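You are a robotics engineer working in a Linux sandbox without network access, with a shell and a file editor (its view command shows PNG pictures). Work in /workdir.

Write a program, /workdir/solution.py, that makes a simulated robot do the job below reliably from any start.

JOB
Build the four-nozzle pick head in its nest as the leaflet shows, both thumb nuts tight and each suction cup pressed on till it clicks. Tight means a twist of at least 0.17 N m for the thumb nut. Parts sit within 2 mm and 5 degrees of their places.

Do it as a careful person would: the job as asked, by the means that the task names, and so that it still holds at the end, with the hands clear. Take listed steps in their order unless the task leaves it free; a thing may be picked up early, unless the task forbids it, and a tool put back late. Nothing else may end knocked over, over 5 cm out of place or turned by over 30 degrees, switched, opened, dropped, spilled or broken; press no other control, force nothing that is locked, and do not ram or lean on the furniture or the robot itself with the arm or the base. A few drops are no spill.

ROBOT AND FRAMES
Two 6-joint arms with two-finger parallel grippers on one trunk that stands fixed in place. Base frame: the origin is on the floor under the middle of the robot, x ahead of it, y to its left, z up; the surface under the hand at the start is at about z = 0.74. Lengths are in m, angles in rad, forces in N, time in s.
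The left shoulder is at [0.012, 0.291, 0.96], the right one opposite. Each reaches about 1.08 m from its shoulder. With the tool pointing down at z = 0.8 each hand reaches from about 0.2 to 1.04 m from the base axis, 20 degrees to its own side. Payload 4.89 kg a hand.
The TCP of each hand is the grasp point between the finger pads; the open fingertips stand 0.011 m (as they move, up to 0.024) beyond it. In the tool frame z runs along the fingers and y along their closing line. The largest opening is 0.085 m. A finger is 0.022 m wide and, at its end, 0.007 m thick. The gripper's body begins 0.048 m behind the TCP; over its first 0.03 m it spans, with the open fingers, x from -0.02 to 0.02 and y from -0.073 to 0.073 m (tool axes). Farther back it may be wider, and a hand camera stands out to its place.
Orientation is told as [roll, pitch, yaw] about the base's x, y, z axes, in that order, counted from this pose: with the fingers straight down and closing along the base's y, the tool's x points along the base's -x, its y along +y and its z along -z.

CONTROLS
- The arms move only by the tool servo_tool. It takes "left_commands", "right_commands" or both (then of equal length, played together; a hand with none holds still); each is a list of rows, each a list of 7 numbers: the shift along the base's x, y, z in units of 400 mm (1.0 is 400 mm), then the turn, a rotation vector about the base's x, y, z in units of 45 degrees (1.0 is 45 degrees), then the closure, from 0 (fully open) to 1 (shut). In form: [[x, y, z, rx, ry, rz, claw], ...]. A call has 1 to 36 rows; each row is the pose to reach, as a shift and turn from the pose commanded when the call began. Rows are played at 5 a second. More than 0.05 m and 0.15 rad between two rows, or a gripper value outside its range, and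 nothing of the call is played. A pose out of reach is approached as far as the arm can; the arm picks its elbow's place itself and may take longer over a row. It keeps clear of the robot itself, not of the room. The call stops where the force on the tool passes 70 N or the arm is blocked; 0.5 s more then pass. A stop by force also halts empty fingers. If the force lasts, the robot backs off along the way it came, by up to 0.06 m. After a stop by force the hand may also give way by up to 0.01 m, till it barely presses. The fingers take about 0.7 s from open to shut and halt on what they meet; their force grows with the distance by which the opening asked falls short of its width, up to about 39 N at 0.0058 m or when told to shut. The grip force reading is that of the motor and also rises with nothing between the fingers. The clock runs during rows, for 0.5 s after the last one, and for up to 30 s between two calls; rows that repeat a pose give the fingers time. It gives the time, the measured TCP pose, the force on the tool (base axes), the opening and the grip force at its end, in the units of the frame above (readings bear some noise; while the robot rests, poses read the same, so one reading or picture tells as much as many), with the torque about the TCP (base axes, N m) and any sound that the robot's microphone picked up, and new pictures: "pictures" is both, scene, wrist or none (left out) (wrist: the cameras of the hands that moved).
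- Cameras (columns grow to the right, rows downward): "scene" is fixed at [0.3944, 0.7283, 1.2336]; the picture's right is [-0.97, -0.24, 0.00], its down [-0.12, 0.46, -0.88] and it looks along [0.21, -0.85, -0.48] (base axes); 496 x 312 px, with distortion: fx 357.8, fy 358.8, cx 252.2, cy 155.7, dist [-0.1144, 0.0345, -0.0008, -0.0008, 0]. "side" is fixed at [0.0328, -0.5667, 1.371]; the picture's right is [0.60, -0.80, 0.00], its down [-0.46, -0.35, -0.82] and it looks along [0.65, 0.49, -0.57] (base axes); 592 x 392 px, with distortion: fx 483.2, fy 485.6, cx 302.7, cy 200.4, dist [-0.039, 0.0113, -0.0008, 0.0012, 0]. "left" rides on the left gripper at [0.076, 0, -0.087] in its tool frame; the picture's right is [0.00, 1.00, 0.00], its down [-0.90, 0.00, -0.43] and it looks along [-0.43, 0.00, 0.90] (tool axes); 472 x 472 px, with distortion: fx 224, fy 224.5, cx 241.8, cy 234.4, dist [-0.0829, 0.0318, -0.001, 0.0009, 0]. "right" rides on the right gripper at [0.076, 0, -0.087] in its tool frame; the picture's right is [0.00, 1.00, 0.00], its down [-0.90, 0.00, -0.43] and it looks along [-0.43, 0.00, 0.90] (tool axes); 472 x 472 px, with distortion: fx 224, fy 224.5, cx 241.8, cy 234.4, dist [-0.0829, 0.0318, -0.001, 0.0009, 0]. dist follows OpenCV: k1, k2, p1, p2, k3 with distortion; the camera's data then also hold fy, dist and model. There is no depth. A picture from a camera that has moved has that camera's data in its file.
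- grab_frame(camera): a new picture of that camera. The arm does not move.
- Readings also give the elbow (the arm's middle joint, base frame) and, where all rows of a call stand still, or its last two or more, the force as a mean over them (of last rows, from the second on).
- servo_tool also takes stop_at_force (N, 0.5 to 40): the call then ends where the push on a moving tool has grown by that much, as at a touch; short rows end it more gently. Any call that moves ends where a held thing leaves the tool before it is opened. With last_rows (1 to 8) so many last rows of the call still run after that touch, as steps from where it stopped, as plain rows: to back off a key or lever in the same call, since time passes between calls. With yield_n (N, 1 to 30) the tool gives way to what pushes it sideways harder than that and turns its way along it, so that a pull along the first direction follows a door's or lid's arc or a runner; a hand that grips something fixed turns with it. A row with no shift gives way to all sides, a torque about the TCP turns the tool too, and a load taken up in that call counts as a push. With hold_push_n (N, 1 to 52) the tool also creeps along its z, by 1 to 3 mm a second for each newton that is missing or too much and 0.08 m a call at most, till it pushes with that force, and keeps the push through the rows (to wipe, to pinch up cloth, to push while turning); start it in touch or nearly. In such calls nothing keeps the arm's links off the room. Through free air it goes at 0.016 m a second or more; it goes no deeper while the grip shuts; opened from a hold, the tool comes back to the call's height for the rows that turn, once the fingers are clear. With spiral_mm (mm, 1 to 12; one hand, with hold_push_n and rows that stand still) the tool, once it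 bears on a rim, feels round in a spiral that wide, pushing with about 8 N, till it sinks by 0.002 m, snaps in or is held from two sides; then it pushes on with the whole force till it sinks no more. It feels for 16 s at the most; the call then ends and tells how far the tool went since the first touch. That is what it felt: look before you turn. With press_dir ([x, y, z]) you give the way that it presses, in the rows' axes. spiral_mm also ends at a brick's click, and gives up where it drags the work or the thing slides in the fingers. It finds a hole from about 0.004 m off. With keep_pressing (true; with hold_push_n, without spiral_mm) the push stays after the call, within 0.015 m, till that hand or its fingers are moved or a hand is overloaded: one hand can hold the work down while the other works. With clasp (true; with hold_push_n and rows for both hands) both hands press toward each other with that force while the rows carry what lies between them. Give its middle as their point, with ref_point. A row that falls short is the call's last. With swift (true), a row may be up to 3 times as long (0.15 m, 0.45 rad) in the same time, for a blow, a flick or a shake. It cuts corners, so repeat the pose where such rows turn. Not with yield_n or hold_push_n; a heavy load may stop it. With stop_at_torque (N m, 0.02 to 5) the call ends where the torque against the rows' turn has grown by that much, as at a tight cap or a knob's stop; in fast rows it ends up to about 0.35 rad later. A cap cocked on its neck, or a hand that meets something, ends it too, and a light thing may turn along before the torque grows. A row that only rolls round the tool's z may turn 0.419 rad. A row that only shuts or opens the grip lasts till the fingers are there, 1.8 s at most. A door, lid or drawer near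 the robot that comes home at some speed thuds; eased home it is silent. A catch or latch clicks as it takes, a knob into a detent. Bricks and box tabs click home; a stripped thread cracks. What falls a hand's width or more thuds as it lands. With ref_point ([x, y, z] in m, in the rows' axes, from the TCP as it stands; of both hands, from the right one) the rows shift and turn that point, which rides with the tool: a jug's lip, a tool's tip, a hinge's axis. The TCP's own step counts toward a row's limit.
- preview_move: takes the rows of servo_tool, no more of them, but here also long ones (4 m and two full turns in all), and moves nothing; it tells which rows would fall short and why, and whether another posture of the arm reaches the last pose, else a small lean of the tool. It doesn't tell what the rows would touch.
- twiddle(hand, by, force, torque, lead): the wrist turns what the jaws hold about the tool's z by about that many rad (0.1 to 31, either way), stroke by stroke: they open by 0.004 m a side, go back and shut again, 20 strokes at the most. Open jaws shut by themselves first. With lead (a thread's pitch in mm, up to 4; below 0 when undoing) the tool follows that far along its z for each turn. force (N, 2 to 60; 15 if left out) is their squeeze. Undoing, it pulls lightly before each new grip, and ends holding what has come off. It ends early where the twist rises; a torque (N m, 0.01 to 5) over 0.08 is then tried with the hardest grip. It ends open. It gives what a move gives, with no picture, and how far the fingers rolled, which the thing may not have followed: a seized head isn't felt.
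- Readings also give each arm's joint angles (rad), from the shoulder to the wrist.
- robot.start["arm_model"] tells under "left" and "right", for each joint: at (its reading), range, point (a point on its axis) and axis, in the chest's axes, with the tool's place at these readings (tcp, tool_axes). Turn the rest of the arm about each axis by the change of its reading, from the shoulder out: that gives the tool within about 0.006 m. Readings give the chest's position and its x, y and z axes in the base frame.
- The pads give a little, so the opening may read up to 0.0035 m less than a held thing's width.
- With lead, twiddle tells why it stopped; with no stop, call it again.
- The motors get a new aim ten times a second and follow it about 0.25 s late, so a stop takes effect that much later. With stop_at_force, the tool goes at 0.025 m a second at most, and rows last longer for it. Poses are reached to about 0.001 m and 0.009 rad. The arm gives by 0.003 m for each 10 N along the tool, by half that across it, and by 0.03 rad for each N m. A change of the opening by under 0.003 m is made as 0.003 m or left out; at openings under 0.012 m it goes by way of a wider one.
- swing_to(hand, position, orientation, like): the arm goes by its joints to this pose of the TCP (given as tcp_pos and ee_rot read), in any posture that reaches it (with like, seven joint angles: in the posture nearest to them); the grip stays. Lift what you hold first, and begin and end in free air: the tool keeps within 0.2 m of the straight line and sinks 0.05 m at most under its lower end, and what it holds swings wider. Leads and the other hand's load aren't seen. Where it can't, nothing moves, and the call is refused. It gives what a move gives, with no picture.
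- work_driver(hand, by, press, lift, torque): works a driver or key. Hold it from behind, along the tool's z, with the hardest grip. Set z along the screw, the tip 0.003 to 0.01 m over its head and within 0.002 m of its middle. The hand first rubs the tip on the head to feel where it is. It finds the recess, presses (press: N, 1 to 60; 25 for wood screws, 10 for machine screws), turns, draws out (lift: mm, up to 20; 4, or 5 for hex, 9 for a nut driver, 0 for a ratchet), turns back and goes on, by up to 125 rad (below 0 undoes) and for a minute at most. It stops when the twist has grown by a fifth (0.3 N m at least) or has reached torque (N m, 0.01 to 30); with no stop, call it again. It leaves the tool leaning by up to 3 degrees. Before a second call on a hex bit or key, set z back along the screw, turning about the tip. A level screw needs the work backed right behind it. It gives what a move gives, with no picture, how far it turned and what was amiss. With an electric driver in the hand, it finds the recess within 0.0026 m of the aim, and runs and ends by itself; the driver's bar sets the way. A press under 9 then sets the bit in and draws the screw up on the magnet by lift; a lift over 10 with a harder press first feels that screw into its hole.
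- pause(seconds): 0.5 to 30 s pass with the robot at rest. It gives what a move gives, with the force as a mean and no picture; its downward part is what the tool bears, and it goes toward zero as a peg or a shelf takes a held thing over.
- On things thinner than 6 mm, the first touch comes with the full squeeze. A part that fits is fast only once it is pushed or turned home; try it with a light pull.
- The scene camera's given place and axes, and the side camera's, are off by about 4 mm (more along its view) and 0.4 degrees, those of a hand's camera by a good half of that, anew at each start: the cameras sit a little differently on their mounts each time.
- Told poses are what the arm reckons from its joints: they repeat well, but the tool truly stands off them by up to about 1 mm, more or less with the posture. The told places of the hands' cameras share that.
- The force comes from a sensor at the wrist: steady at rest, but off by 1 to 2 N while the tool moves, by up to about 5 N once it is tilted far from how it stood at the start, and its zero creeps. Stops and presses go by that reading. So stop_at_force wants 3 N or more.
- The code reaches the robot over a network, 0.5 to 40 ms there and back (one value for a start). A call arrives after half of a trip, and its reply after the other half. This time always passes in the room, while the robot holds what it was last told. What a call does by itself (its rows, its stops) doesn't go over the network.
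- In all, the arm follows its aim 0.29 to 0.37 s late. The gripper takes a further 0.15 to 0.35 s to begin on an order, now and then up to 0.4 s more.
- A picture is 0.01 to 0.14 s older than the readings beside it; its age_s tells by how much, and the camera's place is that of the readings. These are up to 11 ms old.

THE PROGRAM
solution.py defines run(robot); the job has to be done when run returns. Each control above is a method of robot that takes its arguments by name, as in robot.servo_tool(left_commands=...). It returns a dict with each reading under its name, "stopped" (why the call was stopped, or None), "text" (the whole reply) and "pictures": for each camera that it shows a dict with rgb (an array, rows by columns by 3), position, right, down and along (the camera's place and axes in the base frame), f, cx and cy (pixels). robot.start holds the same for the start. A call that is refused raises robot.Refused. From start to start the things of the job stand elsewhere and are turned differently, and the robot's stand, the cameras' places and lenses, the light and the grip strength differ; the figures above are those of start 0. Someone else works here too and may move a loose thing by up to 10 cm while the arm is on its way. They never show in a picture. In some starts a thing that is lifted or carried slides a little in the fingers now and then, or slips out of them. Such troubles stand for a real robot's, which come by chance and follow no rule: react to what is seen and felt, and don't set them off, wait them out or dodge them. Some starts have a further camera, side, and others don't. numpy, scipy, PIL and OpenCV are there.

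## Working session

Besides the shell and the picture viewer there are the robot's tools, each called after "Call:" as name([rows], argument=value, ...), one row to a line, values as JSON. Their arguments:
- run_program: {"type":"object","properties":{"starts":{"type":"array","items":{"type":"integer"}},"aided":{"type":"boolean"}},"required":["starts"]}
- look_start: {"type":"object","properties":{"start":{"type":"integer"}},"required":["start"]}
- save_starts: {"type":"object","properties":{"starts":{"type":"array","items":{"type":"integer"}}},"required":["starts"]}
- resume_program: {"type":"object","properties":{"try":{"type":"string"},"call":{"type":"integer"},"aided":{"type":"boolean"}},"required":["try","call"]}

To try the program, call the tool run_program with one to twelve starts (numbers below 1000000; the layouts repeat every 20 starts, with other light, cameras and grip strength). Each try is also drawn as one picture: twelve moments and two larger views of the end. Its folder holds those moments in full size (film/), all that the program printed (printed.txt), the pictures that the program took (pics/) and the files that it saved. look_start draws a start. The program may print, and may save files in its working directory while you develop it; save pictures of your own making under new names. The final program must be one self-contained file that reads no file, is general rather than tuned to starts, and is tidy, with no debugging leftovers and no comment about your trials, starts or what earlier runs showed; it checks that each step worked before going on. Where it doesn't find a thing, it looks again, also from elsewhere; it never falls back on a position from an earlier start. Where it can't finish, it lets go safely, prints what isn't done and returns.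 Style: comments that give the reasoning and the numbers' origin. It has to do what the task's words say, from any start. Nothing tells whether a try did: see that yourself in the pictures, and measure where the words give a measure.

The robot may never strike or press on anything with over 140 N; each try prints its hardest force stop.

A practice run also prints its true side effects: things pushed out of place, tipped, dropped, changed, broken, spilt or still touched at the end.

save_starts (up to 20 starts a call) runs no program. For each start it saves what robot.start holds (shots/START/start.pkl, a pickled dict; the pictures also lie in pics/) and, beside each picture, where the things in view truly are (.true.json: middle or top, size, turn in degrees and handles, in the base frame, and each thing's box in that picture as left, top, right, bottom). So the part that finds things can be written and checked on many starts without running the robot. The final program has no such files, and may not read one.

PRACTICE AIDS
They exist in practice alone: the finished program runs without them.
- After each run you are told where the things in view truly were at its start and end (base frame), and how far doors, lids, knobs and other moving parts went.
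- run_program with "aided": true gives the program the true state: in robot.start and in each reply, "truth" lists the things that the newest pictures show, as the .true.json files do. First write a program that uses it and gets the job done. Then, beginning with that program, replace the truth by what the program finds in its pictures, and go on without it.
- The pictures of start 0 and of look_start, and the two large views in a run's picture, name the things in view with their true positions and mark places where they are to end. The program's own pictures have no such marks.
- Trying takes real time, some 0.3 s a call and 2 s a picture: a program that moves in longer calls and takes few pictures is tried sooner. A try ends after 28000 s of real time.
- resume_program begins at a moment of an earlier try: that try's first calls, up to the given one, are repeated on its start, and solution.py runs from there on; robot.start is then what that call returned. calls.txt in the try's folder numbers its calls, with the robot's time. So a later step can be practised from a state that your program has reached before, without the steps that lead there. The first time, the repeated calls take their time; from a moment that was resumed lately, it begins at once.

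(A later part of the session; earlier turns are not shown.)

Call:
run_program(starts=[103,104,106,108,1110,1116,1107,2005,2014,2017])

```text
start 103: the program ran to its end; ended at 821 s after 314 calls; force stops 0; side effects: none; picture: runs/019_start103/film.png
truly, at the start (base frame, m): manifold block middle [0.74, 0.018, 0.777], turned -82.0 degrees; guide bush middle [0.549, 0.372, 0.753], turned -23.0 degrees; nozzle shaft middle [0.521, 0.206, 0.777], turned -95.0 degrees; guide bush middle [0.684, 0.111, 0.753], turned -71.0 degrees; nozzle shaft middle [0.518, 0.164, 0.777], turned -95.0 degrees; guide bush middle [0.463, 0.038, 0.748], turned 167.0 degrees; nozzle shaft middle [0.515, 0.122, 0.777], turned -95.0 degrees; guide bush middle [0.679, 0.365, 0.753], turned 149.0 degrees; nozzle shaft middle [0.511, 0.08, 0.777], turned -95.0 degrees; spacer sleeve middle [0.654, 0.059, 0.747], turned 93.0 degrees; spacer sleeve middle [0.567, -0.191, 0.767], turned 148.0 degrees; keeper bar middle [0.418, -0.197, 0.744], turned 78.0 degrees; suction cup middle [0.407, -0.246, 0.759], turned -91.0 degrees; suction cup middle [0.392, -0.338, 0.751], turned -147.0 degrees; suction cup middle [0.658, -0.379, 0.751], turned -165.0 degrees; suction cup middle [0.575, -0.12, 0.761], turned 24.0 degrees
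truly, at the end (base frame, m): manifold block middle [0.605, -0.01, 0.787], turned -90.0 degrees; guide bush middle [0.605, -0.023, 0.773], turned -23.0 degrees; nozzle shaft middle [0.605, -0.049, 0.797], turned -94.0 degrees; guide bush middle [0.605, 0.029, 0.773], turned -76.0 degrees; nozzle shaft middle [0.606, -0.023, 0.797], turned -100.0 degrees; guide bush middle [0.605, -0.049, 0.773], turned 155.0 degrees; nozzle shaft middle [0.605, 0.003, 0.797], turned -94.0 degrees; guide bush middle [0.605, 0.003, 0.773], turned 150.0 degrees; nozzle shaft middle [0.605, 0.029, 0.797], turned -103.0 degrees; spacer sleeve middle [0.605, -0.086, 0.791], turned 119.0 degrees; spacer sleeve middle [0.605, 0.066, 0.791], turned 148.0 degrees; keeper bar middle [0.605, -0.01, 0.812], turned 90.0 degrees; suction cup middle [0.606, 0.029, 0.831], turned -92.0 degrees; suction cup middle [0.605, -0.049, 0.831], turned -145.0 degrees; suction cup middle [0.605, -0.023, 0.831], turned -165.0 degrees; suction cup middle [0.605, 0.003, 0.831], turned 41.0 degrees
the bush slipped out of the fingers; trying again
the left hand was stopped: stopped in row 5 (left hand): the held thing left the tool; the commanded pose is now the measured one; trying again
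The pick head is built.

start 104: the program ran to its end; ended at 833 s after 313 calls; force stops 0; side effects: none; picture: runs/019_start104/film.png
truly, at the start (base frame, m): manifold block middle [0.724, 0.021, 0.777], turned 112.0 degrees; guide bush middle [0.707, 0.206, 0.753], turned -179.0 degrees; nozzle shaft middle [0.631, 0.285, 0.777], turned -90.0 degrees; guide bush middle [0.6, 0.024, 0.763], turned -86.0 degrees; nozzle shaft middle [0.631, 0.243, 0.777], turned -90.0 degrees; guide bush middle [0.447, 0.065, 0.748], turned 11.0 degrees; nozzle shaft middle [0.631, 0.201, 0.777], turned -90.0 degrees; guide bush middle [0.674, 0.27, 0.753], turned -171.0 degrees; nozzle shaft middle [0.631, 0.159, 0.777], turned -90.0 degrees; spacer sleeve middle [0.717, -0.359, 0.757], turned 98.0 degrees; spacer sleeve middle [0.745, -0.108, 0.757], turned 83.0 degrees; keeper bar middle [0.423, 0.167, 0.744], turned 101.0 degrees; suction cup middle [0.457, -0.08, 0.751], turned -129.0 degrees; suction cup middle [0.675, -0.166, 0.747], turned -89.0 degrees; suction cup middle [0.398, -0.099, 0.751], turned 110.0 degrees; suction cup middle [0.682, -0.235, 0.751], turned -50.0 degrees
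truly, at the end (base frame, m): manifold block middle [0.605, -0.01, 0.787], turned 90.0 degrees; guide bush middle [0.605, 0.003, 0.773], turned -178.0 degrees; nozzle shaft middle [0.606, -0.049, 0.797], turned -90.0 degrees; guide bush middle [0.605, 0.029, 0.773], turned -86.0 degrees; nozzle shaft middle [0.606, -0.023, 0.797], turned -90.0 degrees; guide bush middle [0.605, -0.049, 0.773], turned -44.0 degrees; nozzle shaft middle [0.605, 0.003, 0.797], turned -90.0 degrees; guide bush middle [0.605, -0.023, 0.773], turned 114.0 degrees; nozzle shaft middle [0.605, 0.029, 0.797], turned -90.0 degrees; spacer sleeve middle [0.605, -0.086, 0.791], turned 98.0 degrees; spacer sleeve middle [0.605, 0.066, 0.791], turned 83.0 degrees; keeper bar middle [0.605, -0.01, 0.812], turned 90.0 degrees; suction cup middle [0.605, 0.029, 0.831], turned -130.0 degrees; suction cup middle [0.606, -0.049, 0.831], turned -104.0 degrees; suction cup middle [0.605, -0.023, 0.831], turned 108.0 degrees; suction cup middle [0.605, 0.003, 0.831], turned -50.0 degrees
the sleeve is not plain to see in its place; trying again
The pick head is built.

start 106: the program ran to its end; ended at 841 s after 312 calls; force stops 0; side effects: none; picture: runs/019_start106/film.png
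truly, at the start (base frame, m): manifold block middle [0.73, 0.006, 0.777], turned -89.0 degrees; guide bush middle [0.57, 0.098, 0.748], turned -87.0 degrees; nozzle shaft middle [0.661, 0.247, 0.777], turned -87.0 degrees; guide bush middle [0.523, 0.045, 0.753], turned -90.0 degrees; nozzle shaft middle [0.664, 0.205, 0.777], turned -87.0 degrees; guide bush middle [0.5, -0.075, 0.753], turned -24.0 degrees; nozzle shaft middle [0.666, 0.163, 0.777], turned -87.0 degrees; guide bush middle [0.741, 0.208, 0.753], turned -165.0 degrees; nozzle shaft middle [0.668, 0.121, 0.777], turned -87.0 degrees; spacer sleeve middle [0.596, -0.285, 0.767], turned -49.0 degrees; spacer sleeve middle [0.662, -0.218, 0.757], turned -127.0 degrees; keeper bar middle [0.523, 0.185, 0.744], turned 98.0 degrees; suction cup middle [0.451, -0.118, 0.751], turned -96.0 degrees; suction cup middle [0.529, 0.007, 0.751], turned -96.0 degrees; suction cup middle [0.492, -0.116, 0.751], turned -128.0 degrees; suction cup middle [0.432, -0.169, 0.751], turned -47.0 degrees
truly, at the end (base frame, m): manifold block middle [0.605, -0.06, 0.787], turned -90.0 degrees; guide bush middle [0.605, -0.099, 0.773], turned -97.0 degrees; nozzle shaft middle [0.605, -0.099, 0.797], turned -87.0 degrees; guide bush middle [0.606, -0.021, 0.773], turned -93.0 degrees; nozzle shaft middle [0.605, -0.073, 0.797], turned -87.0 degrees; guide bush middle [0.605, -0.047, 0.773], turned -24.0 degrees; nozzle shaft middle [0.605, -0.047, 0.797], turned -87.0 degrees; guide bush middle [0.605, -0.073, 0.773], turned -165.0 degrees; nozzle shaft middle [0.606, -0.021, 0.797], turned -87.0 degrees; spacer sleeve middle [0.605, -0.136, 0.791], turned -49.0 degrees; spacer sleeve middle [0.605, 0.016, 0.791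], turned -127.0 degrees; keeper bar middle [0.605, -0.06, 0.812], turned 90.0 degrees; suction cup middle [0.605, -0.073, 0.831], turned -96.0 degrees; suction cup middle [0.605, -0.047, 0.831], turned -140.0 degrees; suction cup middle [0.606, -0.021, 0.831], turned -130.0 degrees; suction cup middle [0.605, -0.099, 0.831], turned -47.0 degrees
the right hand was stopped: stopped in row 4 (right hand): the held thing left the tool; the commanded pose is now the measured one; trying again
the bush is not where it was; trying again
The pick head is built.

start 108: the program ran to its end; ended at 894 s after 350 calls; force stops 0; side effects: none; picture: runs/019_start108/film.png
truly, at the start (base frame, m): manifold block middle [0.773, -0.149, 0.777], turned 111.0 degrees; guide bush middle [0.527, 0.163, 0.748], turned 11.0 degrees; nozzle shaft middle [0.629, 0.342, 0.777], turned -94.0 degrees; guide bush middle [0.765, 0.08, 0.753], turned -100.0 degrees; nozzle shaft middle [0.627, 0.3, 0.777], turned -94.0 degrees; guide bush middle [0.589, 0.424, 0.753], turned 59.0 degrees; nozzle shaft middle [0.624, 0.258, 0.777], turned -94.0 degrees; guide bush middle [0.737, 0.191, 0.753], turned -110.0 degrees; nozzle shaft middle [0.622, 0.216, 0.777], turned -94.0 degrees; spacer sleeve middle [0.528, -0.179, 0.757], turned 2.0 degrees; spacer sleeve middle [0.516, 0.009, 0.757], turned -134.0 degrees; keeper bar middle [0.49, 0.074, 0.744], turned -126.0 degrees; suction cup middle [0.774, -0.352, 0.751], turned -88.0 degrees; suction cup middle [0.505, -0.079, 0.751], turned -105.0 degrees; suction cup middle [0.504, 0.093, 0.759], turned -172.0 degrees; suction cup middle [0.654, -0.223, 0.76], turned -56.0 degrees
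truly, at the end (base frame, m): manifold block middle [0.655, 0.04, 0.787], turned 90.0 degrees; guide bush middle [0.655, 0.001, 0.773], turned 34.0 degrees; nozzle shaft middle [0.656, 0.001, 0.797], turned -94.0 degrees; guide bush middle [0.655, 0.079, 0.773], turned -78.0 degrees; nozzle shaft middle [0.655, 0.027, 0.797], turned -102.0 degrees; guide bush middle [0.655, 0.027, 0.773], turned 56.0 degrees; nozzle shaft middle [0.656, 0.053, 0.797], turned -94.0 degrees; guide bush middle [0.655, 0.053, 0.773], turned -105.0 degrees; nozzle shaft middle [0.656, 0.079, 0.797], turned -93.0 degrees; spacer sleeve middle [0.656, -0.036, 0.791], turned 2.0 degrees; spacer sleeve middle [0.655, 0.116, 0.791], turned -135.0 degrees; keeper bar middle [0.655, 0.04, 0.812], turned -90.0 degrees; suction cup middle [0.655, 0.027, 0.831], turned -88.0 degrees; suction cup middle [0.655, 0.053, 0.831], turned -105.0 degrees; suction cup middle [0.656, 0.079, 0.831], turned -169.0 degrees; thumb nut middle [0.655, 0.116, 0.823], turned -70.0 degrees
the nut is not plain to see in its place; trying again
the left hand was stopped: stopped in row 6 (left hand): the held thing left the tool; the commanded pose is now the measured one; trying again
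the nut is not where it was; trying again
The pick head is built.

start 1110: the program ran to its end; ended at 987 s after 430 calls; force stops 0; side effects: none; picture: runs/019_start1110/film.png
truly, at the start (base frame, m): manifold block middle [0.667, -0.004, 0.777], turned 102.0 degrees; guide bush middle [0.458, 0.17, 0.753], turned 82.0 degrees; nozzle shaft middle [0.64, 0.263, 0.777], turned -94.0 degrees; guide bush middle [0.478, 0.116, 0.753], turned 102.0 degrees; nozzle shaft middle [0.637, 0.221, 0.777], turned -94.0 degrees; guide bush middle [0.522, 0.301, 0.753], turned 46.0 degrees; nozzle shaft middle [0.634, 0.179, 0.777], turned -94.0 degrees; guide bush middle [0.523, -0.185, 0.753], turned 30.0 degrees; nozzle shaft middle [0.631, 0.137, 0.777], turned -94.0 degrees; spacer sleeve middle [0.54, -0.105, 0.757], turned -13.0 degrees; spacer sleeve middle [0.508, 0.01, 0.757], turned -116.0 degrees; keeper bar middle [0.463, -0.155, 0.744], turned -84.0 degrees; suction cup middle [0.635, -0.237, 0.76], turned 91.0 degrees; suction cup middle [0.488, -0.025, 0.751], turned -18.0 degrees; suction cup middle [0.604, -0.024, 0.761], turned 176.0 degrees; suction cup middle [0.624, -0.436, 0.751], turned -23.0 degrees
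truly, at the end (base frame, m): manifold block middle [0.605, -0.06, 0.787], turned 90.0 degrees; guide bush middle [0.605, -0.073, 0.773], turned 82.0 degrees; nozzle shaft middle [0.605, -0.099, 0.797], turned -109.0 degrees; guide bush middle [0.605, -0.047, 0.773], turned 101.0 degrees; nozzle shaft middle [0.605, -0.073, 0.797], turned -101.0 degrees; guide bush middle [0.605, -0.099, 0.773], turned 46.0 degrees; nozzle shaft middle [0.605, -0.047, 0.797], turned -121.0 degrees; guide bush middle [0.605, -0.021, 0.773], turned 30.0 degrees; nozzle shaft middle [0.605, -0.021, 0.797], turned -94.0 degrees; spacer sleeve middle [0.605, -0.136, 0.791], turned 16.0 degrees; spacer sleeve middle [0.605, 0.016, 0.791], turned -116.0 degrees; keeper bar middle [0.605, -0.06, 0.812], turned -90.0 degrees; suction cup middle [0.605, -0.021, 0.831], turned 92.0 degrees; suction cup middle [0.605, -0.099, 0.831], turned -75.0 degrees; suction cup middle [0.605, -0.073, 0.832], turned -97.0 degrees; suction cup middle [0.605, -0.047, 0.831], turned -16.0 degrees
sabotage; trying again
sabotage; trying again
the left hand was stopped: stopped in row 5 (left hand): the held thing left the tool; the commanded pose is now the measured one; trying again
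sabotage; trying again
sabotage; trying again
The pick head is built.

start 1116: the program ran to its end; ended at 1021 s after 411 calls; force stops 0; side effects: none; picture: runs/019_start1116/film.png
truly, at the start (base frame, m): manifold block middle [0.849, -0.074, 0.777], turned -86.0 degrees; guide bush middle [0.811, 0.249, 0.753], turned 137.0 degrees; nozzle shaft middle [0.781, 0.185, 0.777], turned -90.0 degrees; guide bush middle [0.746, -0.002, 0.763], turned -169.0 degrees; nozzle shaft middle [0.781, 0.143, 0.777], turned -90.0 degrees; guide bush middle [0.689, 0.174, 0.753], turned 12.0 degrees; nozzle shaft middle [0.781, 0.101, 0.777], turned -90.0 degrees; guide bush middle [0.823, 0.209, 0.753], turned 77.0 degrees; nozzle shaft middle [0.781, 0.059, 0.777], turned -90.0 degrees; spacer sleeve middle [0.854, -0.405, 0.757], turned -133.0 degrees; spacer sleeve middle [0.84, -0.496, 0.757], turned -5.0 degrees; keeper bar middle [0.599, -0.094, 0.744], turned 169.0 degrees; suction cup middle [0.625, -0.181, 0.751], turned -77.0 degrees; suction cup middle [0.581, -0.339, 0.751], turned 10.0 degrees; suction cup middle [0.916, -0.428, 0.751], turned -147.0 degrees; suction cup middle [0.829, -0.455, 0.751], turned 30.0 degrees
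truly, at the end (base frame, m): manifold block middle [0.755, -0.11, 0.787], turned -90.0 degrees; guide bush middle [0.756, -0.149, 0.773], turned 137.0 degrees; nozzle shaft middle [0.756, -0.149, 0.797], turned -102.0 degrees; guide bush middle [0.756, -0.071, 0.773], turned -167.0 degrees; nozzle shaft middle [0.756, -0.123, 0.797], turned -90.0 degrees; guide bush middle [0.755, -0.097, 0.773], turned 102.0 degrees; nozzle shaft middle [0.756, -0.097, 0.797], turned -89.0 degrees; guide bush middle [0.755, -0.123, 0.773], turned 105.0 degrees; nozzle shaft middle [0.756, -0.071, 0.797], turned -96.0 degrees; spacer sleeve middle [0.755, -0.034, 0.791], turned -133.0 degrees; spacer sleeve middle [0.756, -0.186, 0.791], turned -5.0 degrees; keeper bar middle [0.756, -0.11, 0.812], turned 90.0 degrees; suction cup middle [0.756, -0.123, 0.831], turned 36.0 degrees; suction cup middle [0.756, -0.097, 0.831], turned 10.0 degrees; suction cup middle [0.755, -0.071, 0.832], turned -132.0 degrees; suction cup middle [0.756, -0.149, 0.831], turned 30.0 degrees
sabotage; trying again
sabotage; trying again
the nut is not plain to see in its place; trying again
the black cup did not click; trying again
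sabotage; trying again
The pick head is built.

start 1107: the program ran to its end; ended at 929 s after 379 calls; force stops 0; side effects: none; picture: runs/019_start1107/film.png
truly, at the start (base frame, m): manifold block middle [0.69, 0.052, 0.777], turned -114.0 degrees; guide bush middle [0.474, 0.166, 0.761], turned 10.0 degrees; nozzle shaft middle [0.635, 0.308, 0.777], turned -93.0 degrees; guide bush middle [0.669, 0.364, 0.753], turned 22.0 degrees; nozzle shaft middle [0.633, 0.266, 0.777], turned -93.0 degrees; guide bush middle [0.582, 0.399, 0.753], turned -99.0 degrees; nozzle shaft middle [0.631, 0.224, 0.777], turned -93.0 degrees; guide bush middle [0.49, -0.023, 0.753], turned 174.0 degrees; nozzle shaft middle [0.628, 0.182, 0.777], turned -93.0 degrees; spacer sleeve middle [0.761, -0.091, 0.757], turned -20.0 degrees; spacer sleeve middle [0.413, -0.106, 0.757], turned -80.0 degrees; keeper bar middle [0.394, 0.155, 0.744], turned 16.0 degrees; suction cup middle [0.698, -0.11, 0.751], turned 115.0 degrees; suction cup middle [0.494, -0.277, 0.751], turned 89.0 degrees; suction cup middle [0.784, -0.165, 0.751], turned 32.0 degrees; suction cup middle [0.419, -0.196, 0.751], turned -8.0 degrees
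truly, at the end (base frame, m): manifold block middle [0.605, 0.04, 0.787], turned -90.0 degrees; guide bush middle [0.605, 0.053, 0.773], turned 10.0 degrees; nozzle shaft middle [0.605, 0.001, 0.797], turned -93.0 degrees; guide bush middle [0.605, 0.027, 0.773], turned 22.0 degrees; nozzle shaft middle [0.605, 0.027, 0.797], turned -94.0 degrees; guide bush middle [0.605, 0.001, 0.773], turned -100.0 degrees; nozzle shaft middle [0.605, 0.053, 0.797], turned -93.0 degrees; guide bush middle [0.605, 0.079, 0.773], turned 174.0 degrees; nozzle shaft middle [0.605, 0.079, 0.797], turned -93.0 degrees; spacer sleeve middle [0.605, 0.115, 0.791], turned -20.0 degrees; spacer sleeve middle [0.605, -0.036, 0.791], turned -80.0 degrees; keeper bar middle [0.605, 0.04, 0.812], turned 90.0 degrees; suction cup middle [0.605, 0.079, 0.831], turned 115.0 degrees; suction cup middle [0.605, 0.001, 0.831], turned 89.0 degrees; suction cup middle [0.605, 0.027, 0.831], turned 32.0 degrees; suction cup middle [0.605, 0.053, 0.831], turned -9.0 degrees
the left hand was stopped: stopped in row 6 (left hand): the held thing left the tool; the commanded pose is now the measured one; trying again
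the left hand was stopped: stopped in row 10 (left hand): the held thing left the tool; the commanded pose is now the measured one; trying again
the bar is not plain to see in its place; trying again
sabotage; trying again
sabotage; trying again
The pick head is built.

start 2005: the program ran to its end; ended at 1036 s after 626 calls; force stops 2, the hardest at 87 N; side effects: lb leaflet was pushed out of place; picture: runs/019_start2005/film.png
truly, at the start (base frame, m): manifold block middle [0.828, -0.111, 0.777], turned 82.0 degrees; guide bush middle [0.592, -0.035, 0.753], turned 33.0 degrees; nozzle shaft middle [0.684, 0.166, 0.777], turned -119.0 degrees; guide bush middle [0.534, -0.097, 0.753], turned 63.0 degrees; nozzle shaft middle [0.663, 0.13, 0.777], turned -119.0 degrees; guide bush middle [0.703, -0.084, 0.763], turned 135.0 degrees; nozzle shaft middle [0.643, 0.093, 0.777], turned -119.0 degrees; guide bush middle [0.859, 0.089, 0.753], turned 98.0 degrees; nozzle shaft middle [0.622, 0.056, 0.777], turned -119.0 degrees; spacer sleeve middle [0.57, -0.297, 0.757], turned 21.0 degrees; spacer sleeve middle [0.489, -0.286, 0.747], turned -82.0 degrees; keeper bar middle [0.521, -0.287, 0.744], turned -84.0 degrees; suction cup middle [0.577, -0.088, 0.751], turned 137.0 degrees; suction cup middle [0.617, -0.254, 0.751], turned 39.0 degrees; suction cup middle [0.841, 0.038, 0.751], turned -129.0 degrees; suction cup middle [0.705, -0.264, 0.76], turned 123.0 degrees
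truly, at the end (base frame, m): manifold block middle [0.705, -0.06, 0.787], turned 90.0 degrees; guide bush middle [0.705, -0.021, 0.773], turned 32.0 degrees; nozzle shaft middle [0.705, -0.074, 0.797], turned -119.0 degrees; guide bush middle [0.705, -0.048, 0.773], turned 63.0 degrees; nozzle shaft middle [0.705, -0.021, 0.797], turned -106.0 degrees; guide bush middle [0.705, -0.074, 0.773], turned 135.0 degrees; nozzle shaft middle [0.545, -0.01, 0.748], turned -180.0 degrees; guide bush middle [0.705, -0.1, 0.773], turned 98.0 degrees; nozzle shaft middle [0.65, -0.039, 0.752], turned 41.0 degrees; spacer sleeve middle [0.57, -0.297, 0.757], turned 21.0 degrees; spacer sleeve middle [0.489, -0.286, 0.747], turned -82.0 degrees; keeper bar middle [0.521, -0.287, 0.744], turned -84.0 degrees; suction cup middle [0.577, -0.088, 0.751], turned 137.0 degrees; suction cup middle [0.617, -0.254, 0.751], turned 39.0 degrees; suction cup middle [0.841, 0.038, 0.751], turned -129.0 degrees; suction cup middle [0.705, -0.264, 0.76], turned 123.0 degrees
the shaft is not plain to see in its place; trying again
the shaft is not plain to see in its place; trying again
the fingers missed the shaft; trying again
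the fingers missed the shaft; trying again
the fingers missed the shaft; trying again
the fingers missed the shaft; trying again
the fingers missed the shaft; trying again
there was no room to take the shaft; trying again
the right hand was stopped: stopped in row 4 (right hand): the held thing left the tool; the commanded pose is now the measured one; trying again
the shaft is not where it was; trying again
the right hand was stopped: stopped in row 1 (right hand): the force on the tool passed its limit at 87 N (the readings are from after the stop); the commanded pose is now the measured one; trying again
the right hand was stopped: stopped in row 1 (right hand): the force on the tool passed its limit at 82 N (the readings are from after the stop); the commanded pose is now the measured one; trying again
the shaft is not plain to see in its place; trying again
the shaft is not where it was; trying again
the shaft is not where it was; trying again
the shaft is not where it was; trying again
the shaft is not where it was; trying again
the shaft is not where it was; trying again
the shaft is not where it was; trying again
Not fitted: shaft, sleeve, sleeve, bar, nut, nut, black cup, black cup, blue cup, blue cup

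start 2014: the program ran to its end; ended at 826 s after 316 calls; force stops 0; side effects: none; picture: runs/019_start2014/film.png
truly, at the start (base frame, m): manifold block middle [0.786, -0.044, 0.777], turned -89.0 degrees; guide bush middle [0.725, 0.108, 0.753], turned -167.0 degrees; nozzle shaft middle [0.687, 0.309, 0.777], turned -79.0 degrees; guide bush middle [0.715, 0.364, 0.753], turned 124.0 degrees; nozzle shaft middle [0.695, 0.268, 0.777], turned -79.0 degrees; guide bush middle [0.578, 0.117, 0.753], turned -159.0 degrees; nozzle shaft middle [0.703, 0.227, 0.777], turned -79.0 degrees; guide bush middle [0.651, -0.035, 0.758], turned -89.0 degrees; nozzle shaft middle [0.711, 0.186, 0.777], turned -79.0 degrees; spacer sleeve middle [0.536, -0.086, 0.757], turned -167.0 degrees; spacer sleeve middle [0.728, -0.011, 0.757], turned 46.0 degrees; keeper bar middle [0.414, 0.082, 0.744], turned -116.0 degrees; suction cup middle [0.661, 0.045, 0.761], turned 56.0 degrees; suction cup middle [0.548, -0.123, 0.751], turned 152.0 degrees; suction cup middle [0.758, -0.262, 0.751], turned 93.0 degrees; suction cup middle [0.521, 0.075, 0.751], turned 156.0 degrees
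truly, at the end (base frame, m): manifold block middle [0.655, -0.01, 0.787], turned -90.0 degrees; guide bush middle [0.655, 0.029, 0.773], turned -170.0 degrees; nozzle shaft middle [0.655, -0.049, 0.797], turned -74.0 degrees; guide bush middle [0.655, -0.049, 0.773], turned 128.0 degrees; nozzle shaft middle [0.655, -0.022, 0.797], turned -78.0 degrees; guide bush middle [0.655, 0.003, 0.773], turned -160.0 degrees; nozzle shaft middle [0.655, 0.003, 0.797], turned -81.0 degrees; guide bush middle [0.655, -0.023, 0.773], turned -122.0 degrees; nozzle shaft middle [0.655, 0.029, 0.797], turned -81.0 degrees; spacer sleeve middle [0.655, -0.086, 0.791], turned -166.0 degrees; spacer sleeve middle [0.655, 0.066, 0.791], turned 51.0 degrees; keeper bar middle [0.655, -0.01, 0.812], turned -90.0 degrees; suction cup middle [0.655, 0.029, 0.831], turned 54.0 degrees; suction cup middle [0.655, -0.049, 0.831], turned 152.0 degrees; suction cup middle [0.655, -0.023, 0.831], turned 94.0 degrees; suction cup middle [0.655, 0.003, 0.831], turned 156.0 degrees
the nut is not where it was; trying again
The pick head is built.

start 2017: the program ran to its end; ended at 769 s after 285 calls; force stops 0; side effects: none; picture: runs/019_start2017/film.png
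truly, at the start (base frame, m): manifold block middle [0.832, 0.137, 0.777], turned -78.0 degrees; guide bush middle [0.57, 0.24, 0.753], turned 30.0 degrees; nozzle shaft middle [0.741, 0.312, 0.777], turned -86.0 degrees; guide bush middle [0.644, 0.031, 0.753], turned 35.0 degrees; nozzle shaft middle [0.743, 0.27, 0.777], turned -86.0 degrees; guide bush middle [0.688, 0.374, 0.753], turned 146.0 degrees; nozzle shaft middle [0.746, 0.228, 0.777], turned -86.0 degrees; guide bush middle [0.555, 0.068, 0.753], turned 58.0 degrees; nozzle shaft middle [0.749, 0.186, 0.777], turned -86.0 degrees; spacer sleeve middle [0.817, -0.172, 0.757], turned -64.0 degrees; spacer sleeve middle [0.648, -0.011, 0.757], turned 90.0 degrees; keeper bar middle [0.585, 0.353, 0.744], turned -70.0 degrees; suction cup middle [0.598, -0.304, 0.751], turned -109.0 degrees; suction cup middle [0.705, 0.018, 0.761], turned 103.0 degrees; suction cup middle [0.876, -0.242, 0.751], turned 8.0 degrees; suction cup middle [0.573, -0.07, 0.751], turned 78.0 degrees
truly, at the end (base frame, m): manifold block middle [0.705, 0.04, 0.787], turned -90.0 degrees; guide bush middle [0.705, 0.027, 0.773], turned 27.0 degrees; nozzle shaft middle [0.705, 0.001, 0.797], turned -91.0 degrees; guide bush middle [0.705, 0.079, 0.773], turned 30.0 degrees; nozzle shaft middle [0.705, 0.027, 0.797], turned -92.0 degrees; guide bush middle [0.705, 0.001, 0.773], turned 142.0 degrees; nozzle shaft middle [0.706, 0.053, 0.797], turned -91.0 degrees; guide bush middle [0.705, 0.053, 0.773], turned 54.0 degrees; nozzle shaft middle [0.705, 0.079, 0.797], turned -95.0 degrees; spacer sleeve middle [0.705, -0.036, 0.791], turned -64.0 degrees; spacer sleeve middle [0.705, 0.116, 0.791], turned 149.0 degrees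; keeper bar middle [0.706, 0.04, 0.812], turned -90.0 degrees; suction cup middle [0.705, 0.027, 0.831], turned -109.0 degrees; suction cup middle [0.705, 0.001, 0.831], turned 104.0 degrees; suction cup middle [0.705, 0.079, 0.831], turned 10.0 degrees; suction cup middle [0.706, 0.053, 0.831], turned 78.0 degrees
the bar is not where it was; trying again
The pick head is built.
```

```bash
cd /workdir && ls && wc -l src/* && cat build.sh && ls runs | tail -12 && cat runs/019_start2005/printed.txt | head -80
```

```text
__pycache__
build.sh
cases
devlib.py
dump.py
ed.py
exp1.py
exp2.py
exp3.py
exp4.py
exp5.py
exp6.py
exp7.py
exp8.py
exp9.py
expc.py
main_dev.py
meas.py
mont.py
pc.py
pics
pv.py
runs
shots
solution.py
src
src_v1
src_v2
src_v3
start0
t1.py
t10.py
t11.py
t12.py
t13.py
t14.py
t15.py
t16.py
t17.py
t18.py
t19.py
t2.py
t20.py
t21.py
t22.py
t23.py
t24.py
t25.py
t26.py
t27.py
t28.py
t29.py
t3.py
t30.py
t31.py
t32.py
t33.py
t34.py
t35.py
t4.py
t5.py
t6.py
t7.py
t8.py
t9.py
tx.py
v
    11 src/00_head.py
   222 src/10_arm.py
   108 src/20_view.py
   226 src/30_things.py
   121 src/40_fit.py
   356 src/50_find.py
   122 src/60_scene.py
   202 src/65_plan.py
   191 src/70_survey.py
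   386 src/80_job.py
    42 src/dev_hook.py
  1987 total
#!/bin/bash
# build.sh [exp file]: dev build
cd /workdir; cat src/[0-9]*.py src/dev_hook.py $1 > solution.py; python3 -m py_compile solution.py
017_start1116
018_start1110
019_start103
019_start104
019_start106
019_start108
019_start1107
019_start1110
019_start1116
019_start2005
019_start2014
019_start2017
the shaft is not plain to see in its place; trying again
the shaft is not plain to see in its place; trying again
the fingers missed the shaft; trying again
the fingers missed the shaft; trying again
the fingers missed the shaft; trying again
the fingers missed the shaft; trying again
the fingers missed the shaft; trying again
there was no room to take the shaft; trying again
the right hand was stopped: stopped in row 4 (right hand): the held thing left the tool; the commanded pose is now the measured one; trying again
the shaft is not where it was; trying again
the right hand was stopped: stopped in row 1 (right hand): the force on the tool passed its limit at 87 N (the readings are from after the stop); the commanded pose is now the measured one; trying again
the right hand was stopped: stopped in row 1 (right hand): the force on the tool passed its limit at 82 N (the readings are from after the stop); the commanded pose is now the measured one; trying again
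the shaft is not plain to see in its place; trying again
the shaft is not where it was; trying again
the shaft is not where it was; trying again
the shaft is not where it was; trying again
the shaft is not where it was; trying again
the shaft is not where it was; trying again
the shaft is not where it was; trying again
Not fitted: shaft, sleeve, sleeve, bar, nut, nut, black cup, black cup, blue cup, blue cup
```

```bash
cd /workdir && cat runs/019_start2005/dev.txt | cut -c1-220 | head -220
```

```text
#49 18s ==== STEP 0 block 49
#49 18s stock nes 0.61 sha 0.97 rac 0.99 blo 0.94 bar 0.93 sha 0.69 sha 0.69 sha 0.62 sha 0.60 bla 0.94 nut 0.94 bla 0.94 blu 0.93 blu 0.93 nut 0.92 sle 0.87 bus 0.86 bus 0.86 sle 0.83 bus 0.82 bus 0.79
#49 18s ASIDE bush [0.704 -0.084 0.75] [0 0 1] -> [0.52 -0.01 0.74] [0 0 1]
#52 19s hover bush left [0.422 -0.115 0] 0.849
#54 19s grip bush [-0.01 -0.027 0.092] 16.1
#56 19s tap [0.489 -0.67 -0.3] [0.3 -0.2 1.3] stopped in row 1 (left hand): touch
#59 19s placed bush [0.52 -0.011 0.74] 0.867
#59 19s SLIDE block 5.22 1.08
#65 19s hover block right [-0.269 0.17 0] 0.953
#67 19s grip block [0.051 -0.093 0.05] 34.1
#69 19s tap [0.246 0.293 8.017] [-0.1 0 -4.1] stopped in row 1 (right hand): touch
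#70 19s tap [-0.054 -0.207 1.017] [-0.3 0.4 -1.4] stopped in row 4 (right hand): touch
#73 19s follow [-0.123 -0.216 0]
#73 19s seated block [0.95 0.67 0.45 0.29]
#73 19s ==== STEP 1 bush 73
#76 19s hover bush right [-0.307 0.247 0] 0.78
#78 19s grip bush [-0.007 0.139 0.584] 15.5
#80 19s tap [0.492 -0.021 -0.1] [-0.5 -0.1 1.2] stopped in row 1 (right hand): touch
#83 19s follow [-0.226 0.03 0]
#83 19s seated bush [0.77 0.67 0.42 0.33 0.31 0.19 0.34 0.33]
#83 19s ==== STEP 2 bush 83
#86 19s hover bush right [-0.32 0.332 0] 0.798
#88 19s grip bush [0.075 -0.026 0.884] 16.1
#90 19s tap [0.09 0.329 -0.1] [-0.2 -0.6 0.4] stopped in row 1 (right hand): touch
#93 19s follow [0.215 0.204 0]
#93 19s seated bush [0.7 0.74 0.48 0.34 0.29 0.26 0.34 0.39]
#93 19s ==== STEP 3 bush 93
#96 19s hover bush right [-0.577 0.332 0] 0.823
#98 20s grip bush [-0.188 0.016 0.284] 16.1
#100 20s tap [0.269 0.486 -0.2] [-0.3 0.8 0.6] stopped in row 1 (right hand): touch
#103 20s follow [0.161 0.094 0]
#103 20s seated bush [0.76 0.66 0.41 0.34 0.27 0.24 0.36 0.4]
#103 20s ==== STEP 4 bush 103
#103 20s SLIDE bush 3.42 4.62
#108 20s hover bush left [0.024 0.21 0] 0.93
#110 20s grip bush [0.19 0.41 0.511] 15.5
#112 20s tap [0.132 0.643 16.31] [-0.5 0.4 0] stopped in row 1 (left hand): touch
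#113 20s tap [-0.068 0.143 17.01] [0.2 0.5 0] stopped in row 4 (left hand): touch
#114 20s tap [0.932 -0.057 17.41] [-0.3 0.4 0.6] stopped in row 4 (left hand): touch
#115 20s tap [-0.868 -0.157 17.51] [0 0.1 0.7] stopped in row 4 (left hand): touch
#116 20s tap [0.332 0.543 4.606] [0.1 -0.3 1.1] stopped in row 4 (left hand): touch
#119 20s follow [0.533 -0.216 0]
#119 20s seated bush [0.84 0.64 0.31 0.3 0.31 0.26 0.35 0.32]
#119 20s ==== STEP 5 shaft 119
#119 20s SLIDE shaft -4.39 5.53
#122 20s hover shaft left [0 0 0] 0.551
#124 20s grip shaft [0.019 0.164 0.299] 8.1
#126 20s tap [0.408 -0.151 27.56] [0.1 -0.7 1.5] stopped in row 1 (left hand): touch
#128 21s straighten 0.723 -11 [-11.12 0 3.902] 5.56
#130 21s tap [0.507 -0.165 8.657] [0.2 -0.3 0.8] stopped in row 1 (left hand): touch
#131 21s tap [0.507 -0.165 8.257] [0 -0.6 0.8] stopped in row 4 (left hand): touch
#132 21s tap [-0.993 -0.065 8.257] [0.1 -0.4 0.3] stopped in row 4 (left hand): touch
#134 22s straighten 0.631 -1 [-2.244 0 5.664] -13.7
#136 22s tap [0.506 -0.388 1.013] [0.1 -0.2 0.5] stopped in row 1 (left hand): touch
#139 22s follow [-0.088 0.164 0]
#141 22s seated shaft [0.22 0.16 0.09 0.1 0.09 0.14 0.13 0.14 0.16 0.15]
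#141 22s PRINT the shaft is not plain to see in its place; trying again
#147 23s seated shaft [0.2 0.19 0.09 0.12 0.12 0.13 0.14 0.16 0.2 0.2]
#158 28s hover shaft left [0 0 0] 0.544
#160 28s grip shaft [0.242 -0.164 -0.525] 8.1
#163 29s tap [0.454 0.194 33] [-0.3 0.2 1.1] stopped in row 1 (left hand): touch
#165 29s straighten 0.707 0 [0 0 0] 11
#167 29s tap [-0.046 -0.406 33.3] [-0.1 0 1.3] stopped in row 1 (left hand): touch
#168 29s tap [1.054 0.594 32.5] [-0.2 -0.5 0.4] stopped in row 4 (left hand): touch
#169 29s tap [-1.346 -0.006 31.8] [0 -0.2 0.9] stopped in row 4 (left hand): touch
#171 30s straighten 0.597 -3 [-1.933 0 10.28] 9.8
#173 30s tap [0.053 0.136 20.4] [0.3 -0.3 1] stopped in row 1 (left hand): touch
#174 30s tap [0.953 -0.264 20.2] [0 -0.4 1.1] stopped in row 4 (left hand): touch
#175 30s tap [-1.447 -0.064 19.4] [-0.1 -0.1 0.8] stopped in row 4 (left hand): touch
#176 30s tap [0.953 0.936 18.9] [-0.5 -0.2 -0.5] stopped in row 4 (left hand): touch
#177 30s tap [-0.847 -0.964 -1.996] [0.2 -0.9 0.8] stopped in row 4 (left hand): touch
#180 30s follow [-0.12 -0.513 0]
#182 30s seated shaft [0.29 0.22 0.14 0.12 0.15 0.14 0.15 0.11 0.13 0.13]
#182 30s PRINT the shaft is not plain to see in its place; trying again
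#188 31s seated shaft [0.26 0.17 0.17 0.17 0.15 0.16 0.2 0.18 0.17 0.21]
#196 37s SLIDE shaft 5.8 5.02
#199 37s hover shaft left [0 0 0] 0.543
#201 37s grip shaft [0.554 -0.123 -0.251] 8.1
#203 37s tap [0.712 -0.088 37.41] [0.2 -0.3 0] stopped in row 1 (left hand): touch
#205 37s straighten 0.658 -3 [-2.552 0 -4.059] 15.4
#207 37s tap [-0.988 -0.042 24.13] [0.1 -0.1 1.8] stopped in row 1 (left hand): touch
#208 37s tap [1.712 0.058 24.33] [0.2 -0.3 1.4] stopped in row 4 (left hand): touch
#209 37s tap [-1.088 -0.042 24.53] [0.7 0.1 1.6] stopped in row 4 (left hand): touch
#211 38s straighten 0.621 -4 [-3.879 0 3.684] 2.53
#213 38s tap [0.311 -0.517 -1.471] [-0.2 -0.1 2] stopped in row 1 (left hand): touch
#216 38s follow [0.274 -0.073 0]
#218 39s seated shaft [0.68 0.59 0.51 0.45 0.35 0.31 0.26 0.2 0.16 0.16]
#218 39s ==== STEP 6 shaft 218
#221 39s hover shaft left [0 0 0] 0.595
#223 39s grip shaft [0.521 -0.054 0.471] 8.1
#225 39s tap [0.461 -0.245 -0.1] [-0.4 0 1.2] stopped in row 1 (left hand): touch
#228 39s follow [0.136 -0.253 0]
#230 39s seated shaft [0.74 0.61 0.49 0.44 0.41 0.33 0.31 0.21 0.2 0.14]
#230 39s ==== STEP 7 shaft 230
#234 39s inspect shaft [0.675 -0.033 0.75] [0 0 1] 0.424
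#237 40s hover shaft left [0.375 -0.201 0] 0.272
#239 40s grip shaft [0.017 0.27 -0.029] 0
#240 40s PRINT the fingers missed the shaft; trying again
#253 47s inspect shaft [0.673 -0.039 0.75] [0 0 1] 0.411
#256 47s hover shaft left [0.219 0.389 0] 0.229
#258 47s grip shaft [-0.146 -0.366 0.071] 0
#259 47s PRINT the fingers missed the shaft; trying again
#271 55s inspect shaft [0.681 -0.051 0.756] [0 0 1] 0.421
#274 55s hover shaft left [1.25 -0.67 0] 0.305
#276 55s grip shaft [-0.032 0.042 -0.429] 0
#277 55s PRINT the fingers missed the shaft; trying again
#291 64s inspect shaft [0.575 -0.089 0.74] [0 0 1] 0.366
#297 64s inspect shaft [0.65 0.092 0.758] [0 0 1] 0.211
#327 86s inspect shaft [0.707 -0.069 0.774] [0 0 1] 0.39
#327 86s ASIDE shaft [0.707 -0.069 0.774] [0 0 1] -> [0.684 0.166 0.744] [0 0 1]
#330 86s hover shaft right [0.196 -0.184 0] 0.234
#332 86s grip shaft [-0.305 0.176 0.463] 0
#333 86s PRINT the fingers missed the shaft; trying again
#345 94s inspect shaft [0.675 -0.053 0.75] [0 0 1] 0.344
#348 95s hover shaft right [0.008 -0.823 0] 0.288
#350 95s grip shaft [0.072 0.126 0.063] 0
#351 95s PRINT the fingers missed the shaft; trying again
#363 101s inspect shaft [0.682 -0.073 0.756] [0 0 1] 0.307
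#368 102s inspect shaft [0.839 0.036 0.74] [0 0 1] 0.381
#401 131s inspect shaft [0.901 -0.571 0.746] [0.004 -0.964 -0.264] 0
#405 131s inspect shaft [0.903 -0.643 0.731] [0.006 0.99 0.14] 0
#436 159s inspect shaft [0.899 -0.128 0.753] [-0.37 -0.916 -0.156] 0.686
#444 164s PRINT there was no room to take the shaft; trying again
#449 164s inspect shaft [0.899 -0.129 0.753] [-0.373 -0.92 -0.124] 0.673
#449 167s ASIDE shaft [0.899 -0.129 0.753] [-0.373 -0.92 -0.124] -> [0.562 0.02 0.748] [-0.376 -0.927 0]
#452 167s hover shaft right [0.008 0.046 0] 0.608
#454 167s grip shaft [0.149 -0.01 1.335] 7.1
#455 167s PRINT the right hand was stopped: stopped in row 4 (right hand): the held thing left the tool; the commanded pose is now the measured one; trying again
#469 169s inspect shaft [0.881 -0.12 0.747] [-0.25 -0.968 0] 0.79
#469 169s ASIDE shaft [0.881 -0.12 0.747] [-0.25 -0.968 0] -> [0.684 0.166 0.744] [-0 0 1]
#472 169s hover shaft right [-0.003 -0.006 0] 0.000316
#472 169s PRINT the shaft is not where it was; trying again
#484 173s inspect shaft [0.705 -0.048 0.774] [0 0 1] 0.563
#487 174s hover shaft right [0.038 -0.276 0] 0.318
#489 174s grip shaft [0.246 -0.048 -0.037] 8.1
#491 174s tap [0.321 -0.152 9.9] [0.5 -0.1 0.3] stopped in row 1 (right hand): touch
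#493 174s straighten 0.716 -1 [-1.099 0 9.99] -12.1
#495 174s tap [0.221 0.165 -0.098] [0 -0.7 0.9] stopped in row 1 (right hand): touch
#498 174s follow [-0.048 0.046 0]
#500 175s seated shaft [0.68 0.59 0.47 0.42 0.32 0.31 0.29 0.22 0.22 0.15]
#500 175s ==== STEP 8 shaft 500
#505 175s PRINT the right hand was stopped: stopped in row 1 (right hand): the force on the tool passed its limit at 87 N (the readings are from after the stop); the commanded pose is now the measured one; trying again
#509 175s PRINT the right hand was stopped: stopped in row 1 (right hand): the force on the tool passed its limit at 82 N (the readings are from after the stop); the commanded pose is now the measured one; trying again
#514 176s inspect shaft [0.902 -0.599 0.747] [0.23 0.948 -0.219] 0
#545 183s inspect shaft [0.868 -0.033 0.747] [0 -1 0] 0.768
#545 184s ASIDE shaft [0.868 -0.033 0.747] [0 -1 0] -> [0.55 0.023 0.748] [0 -1 0]
#548 184s hover shaft right [0.057 0.034 0] 0.607
#550 184s grip shaft [0.232 0.139 0.332] 66
#552 184s tap [-0.01 -0.198 -0.205] [0.6 -0.3 1] stopped in row 1 (right hand): touch
#555 184s placed shaft [0.551 0.023 0.748] 0.334
#555 184s PRINT the shaft is not plain to see in its place; trying again
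#567 192s inspect shaft [0.545 0.023 0.747] [-0.005 -1 0] 0.61
#567 192s ASIDE shaft [0.545 0.023 0.747] [-0.005 -1 0] -> [0.684 0.166 0.744] [-0 0 1]
#570 193s hover shaft right [0.065 0.054 0] 0.196
#570 193s PRINT the shaft is not where it was; trying again
#578 193s ASIDE shaft [0.545 0.023 0.747] [0.007 -1 0] -> [0.684 0.166 0.744] [-0 0 1]
#581 193s hover shaft right [-0.246 0.308 0] 0.192
#581 193s PRINT the shaft is not where it was; trying again
#589 193s ASIDE shaft [0.545 0.023 0.747] [0.009 -1 0] -> [0.684 0.166 0.744] [-0 0 1]
#592 194s hover shaft right [-0.325 0.107 0] 0.247
#592 194s PRINT the shaft is not where it was; trying again
#600 194s ASIDE shaft [0.545 0.023 0.747] [0.011 -1 0] -> [0.684 0.166 0.744] [-0 0 1]
#603 194s hover shaft right [-0.303 0.165 0] 0.223
#603 194s PRINT the shaft is not where it was; trying again
#611 195s ASIDE shaft [0.545 0.023 0.747] [0.01 -1 0] -> [0.684 0.166 0.744] [-0 0 1]
#614 195s hover shaft right [-0.382 0.132 0] 0.222
#614 195s PRINT the shaft is not where it was; trying again
#622 195s ASIDE shaft [0.545 0.023 0.747] [0.006 -1 0] -> [0.684 0.166 0.744] [-0 0 1]
#625 195s hover shaft right [-0.541 0.155 0] 0.242
#625 195s PRINT the shaft is not where it was; trying again
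#626 195s PRINT Not fitted: shaft, sleeve, sleeve, bar, nut, nut, black cup, black cup, blue cup, blue cup
#626 195s cpu 195
```

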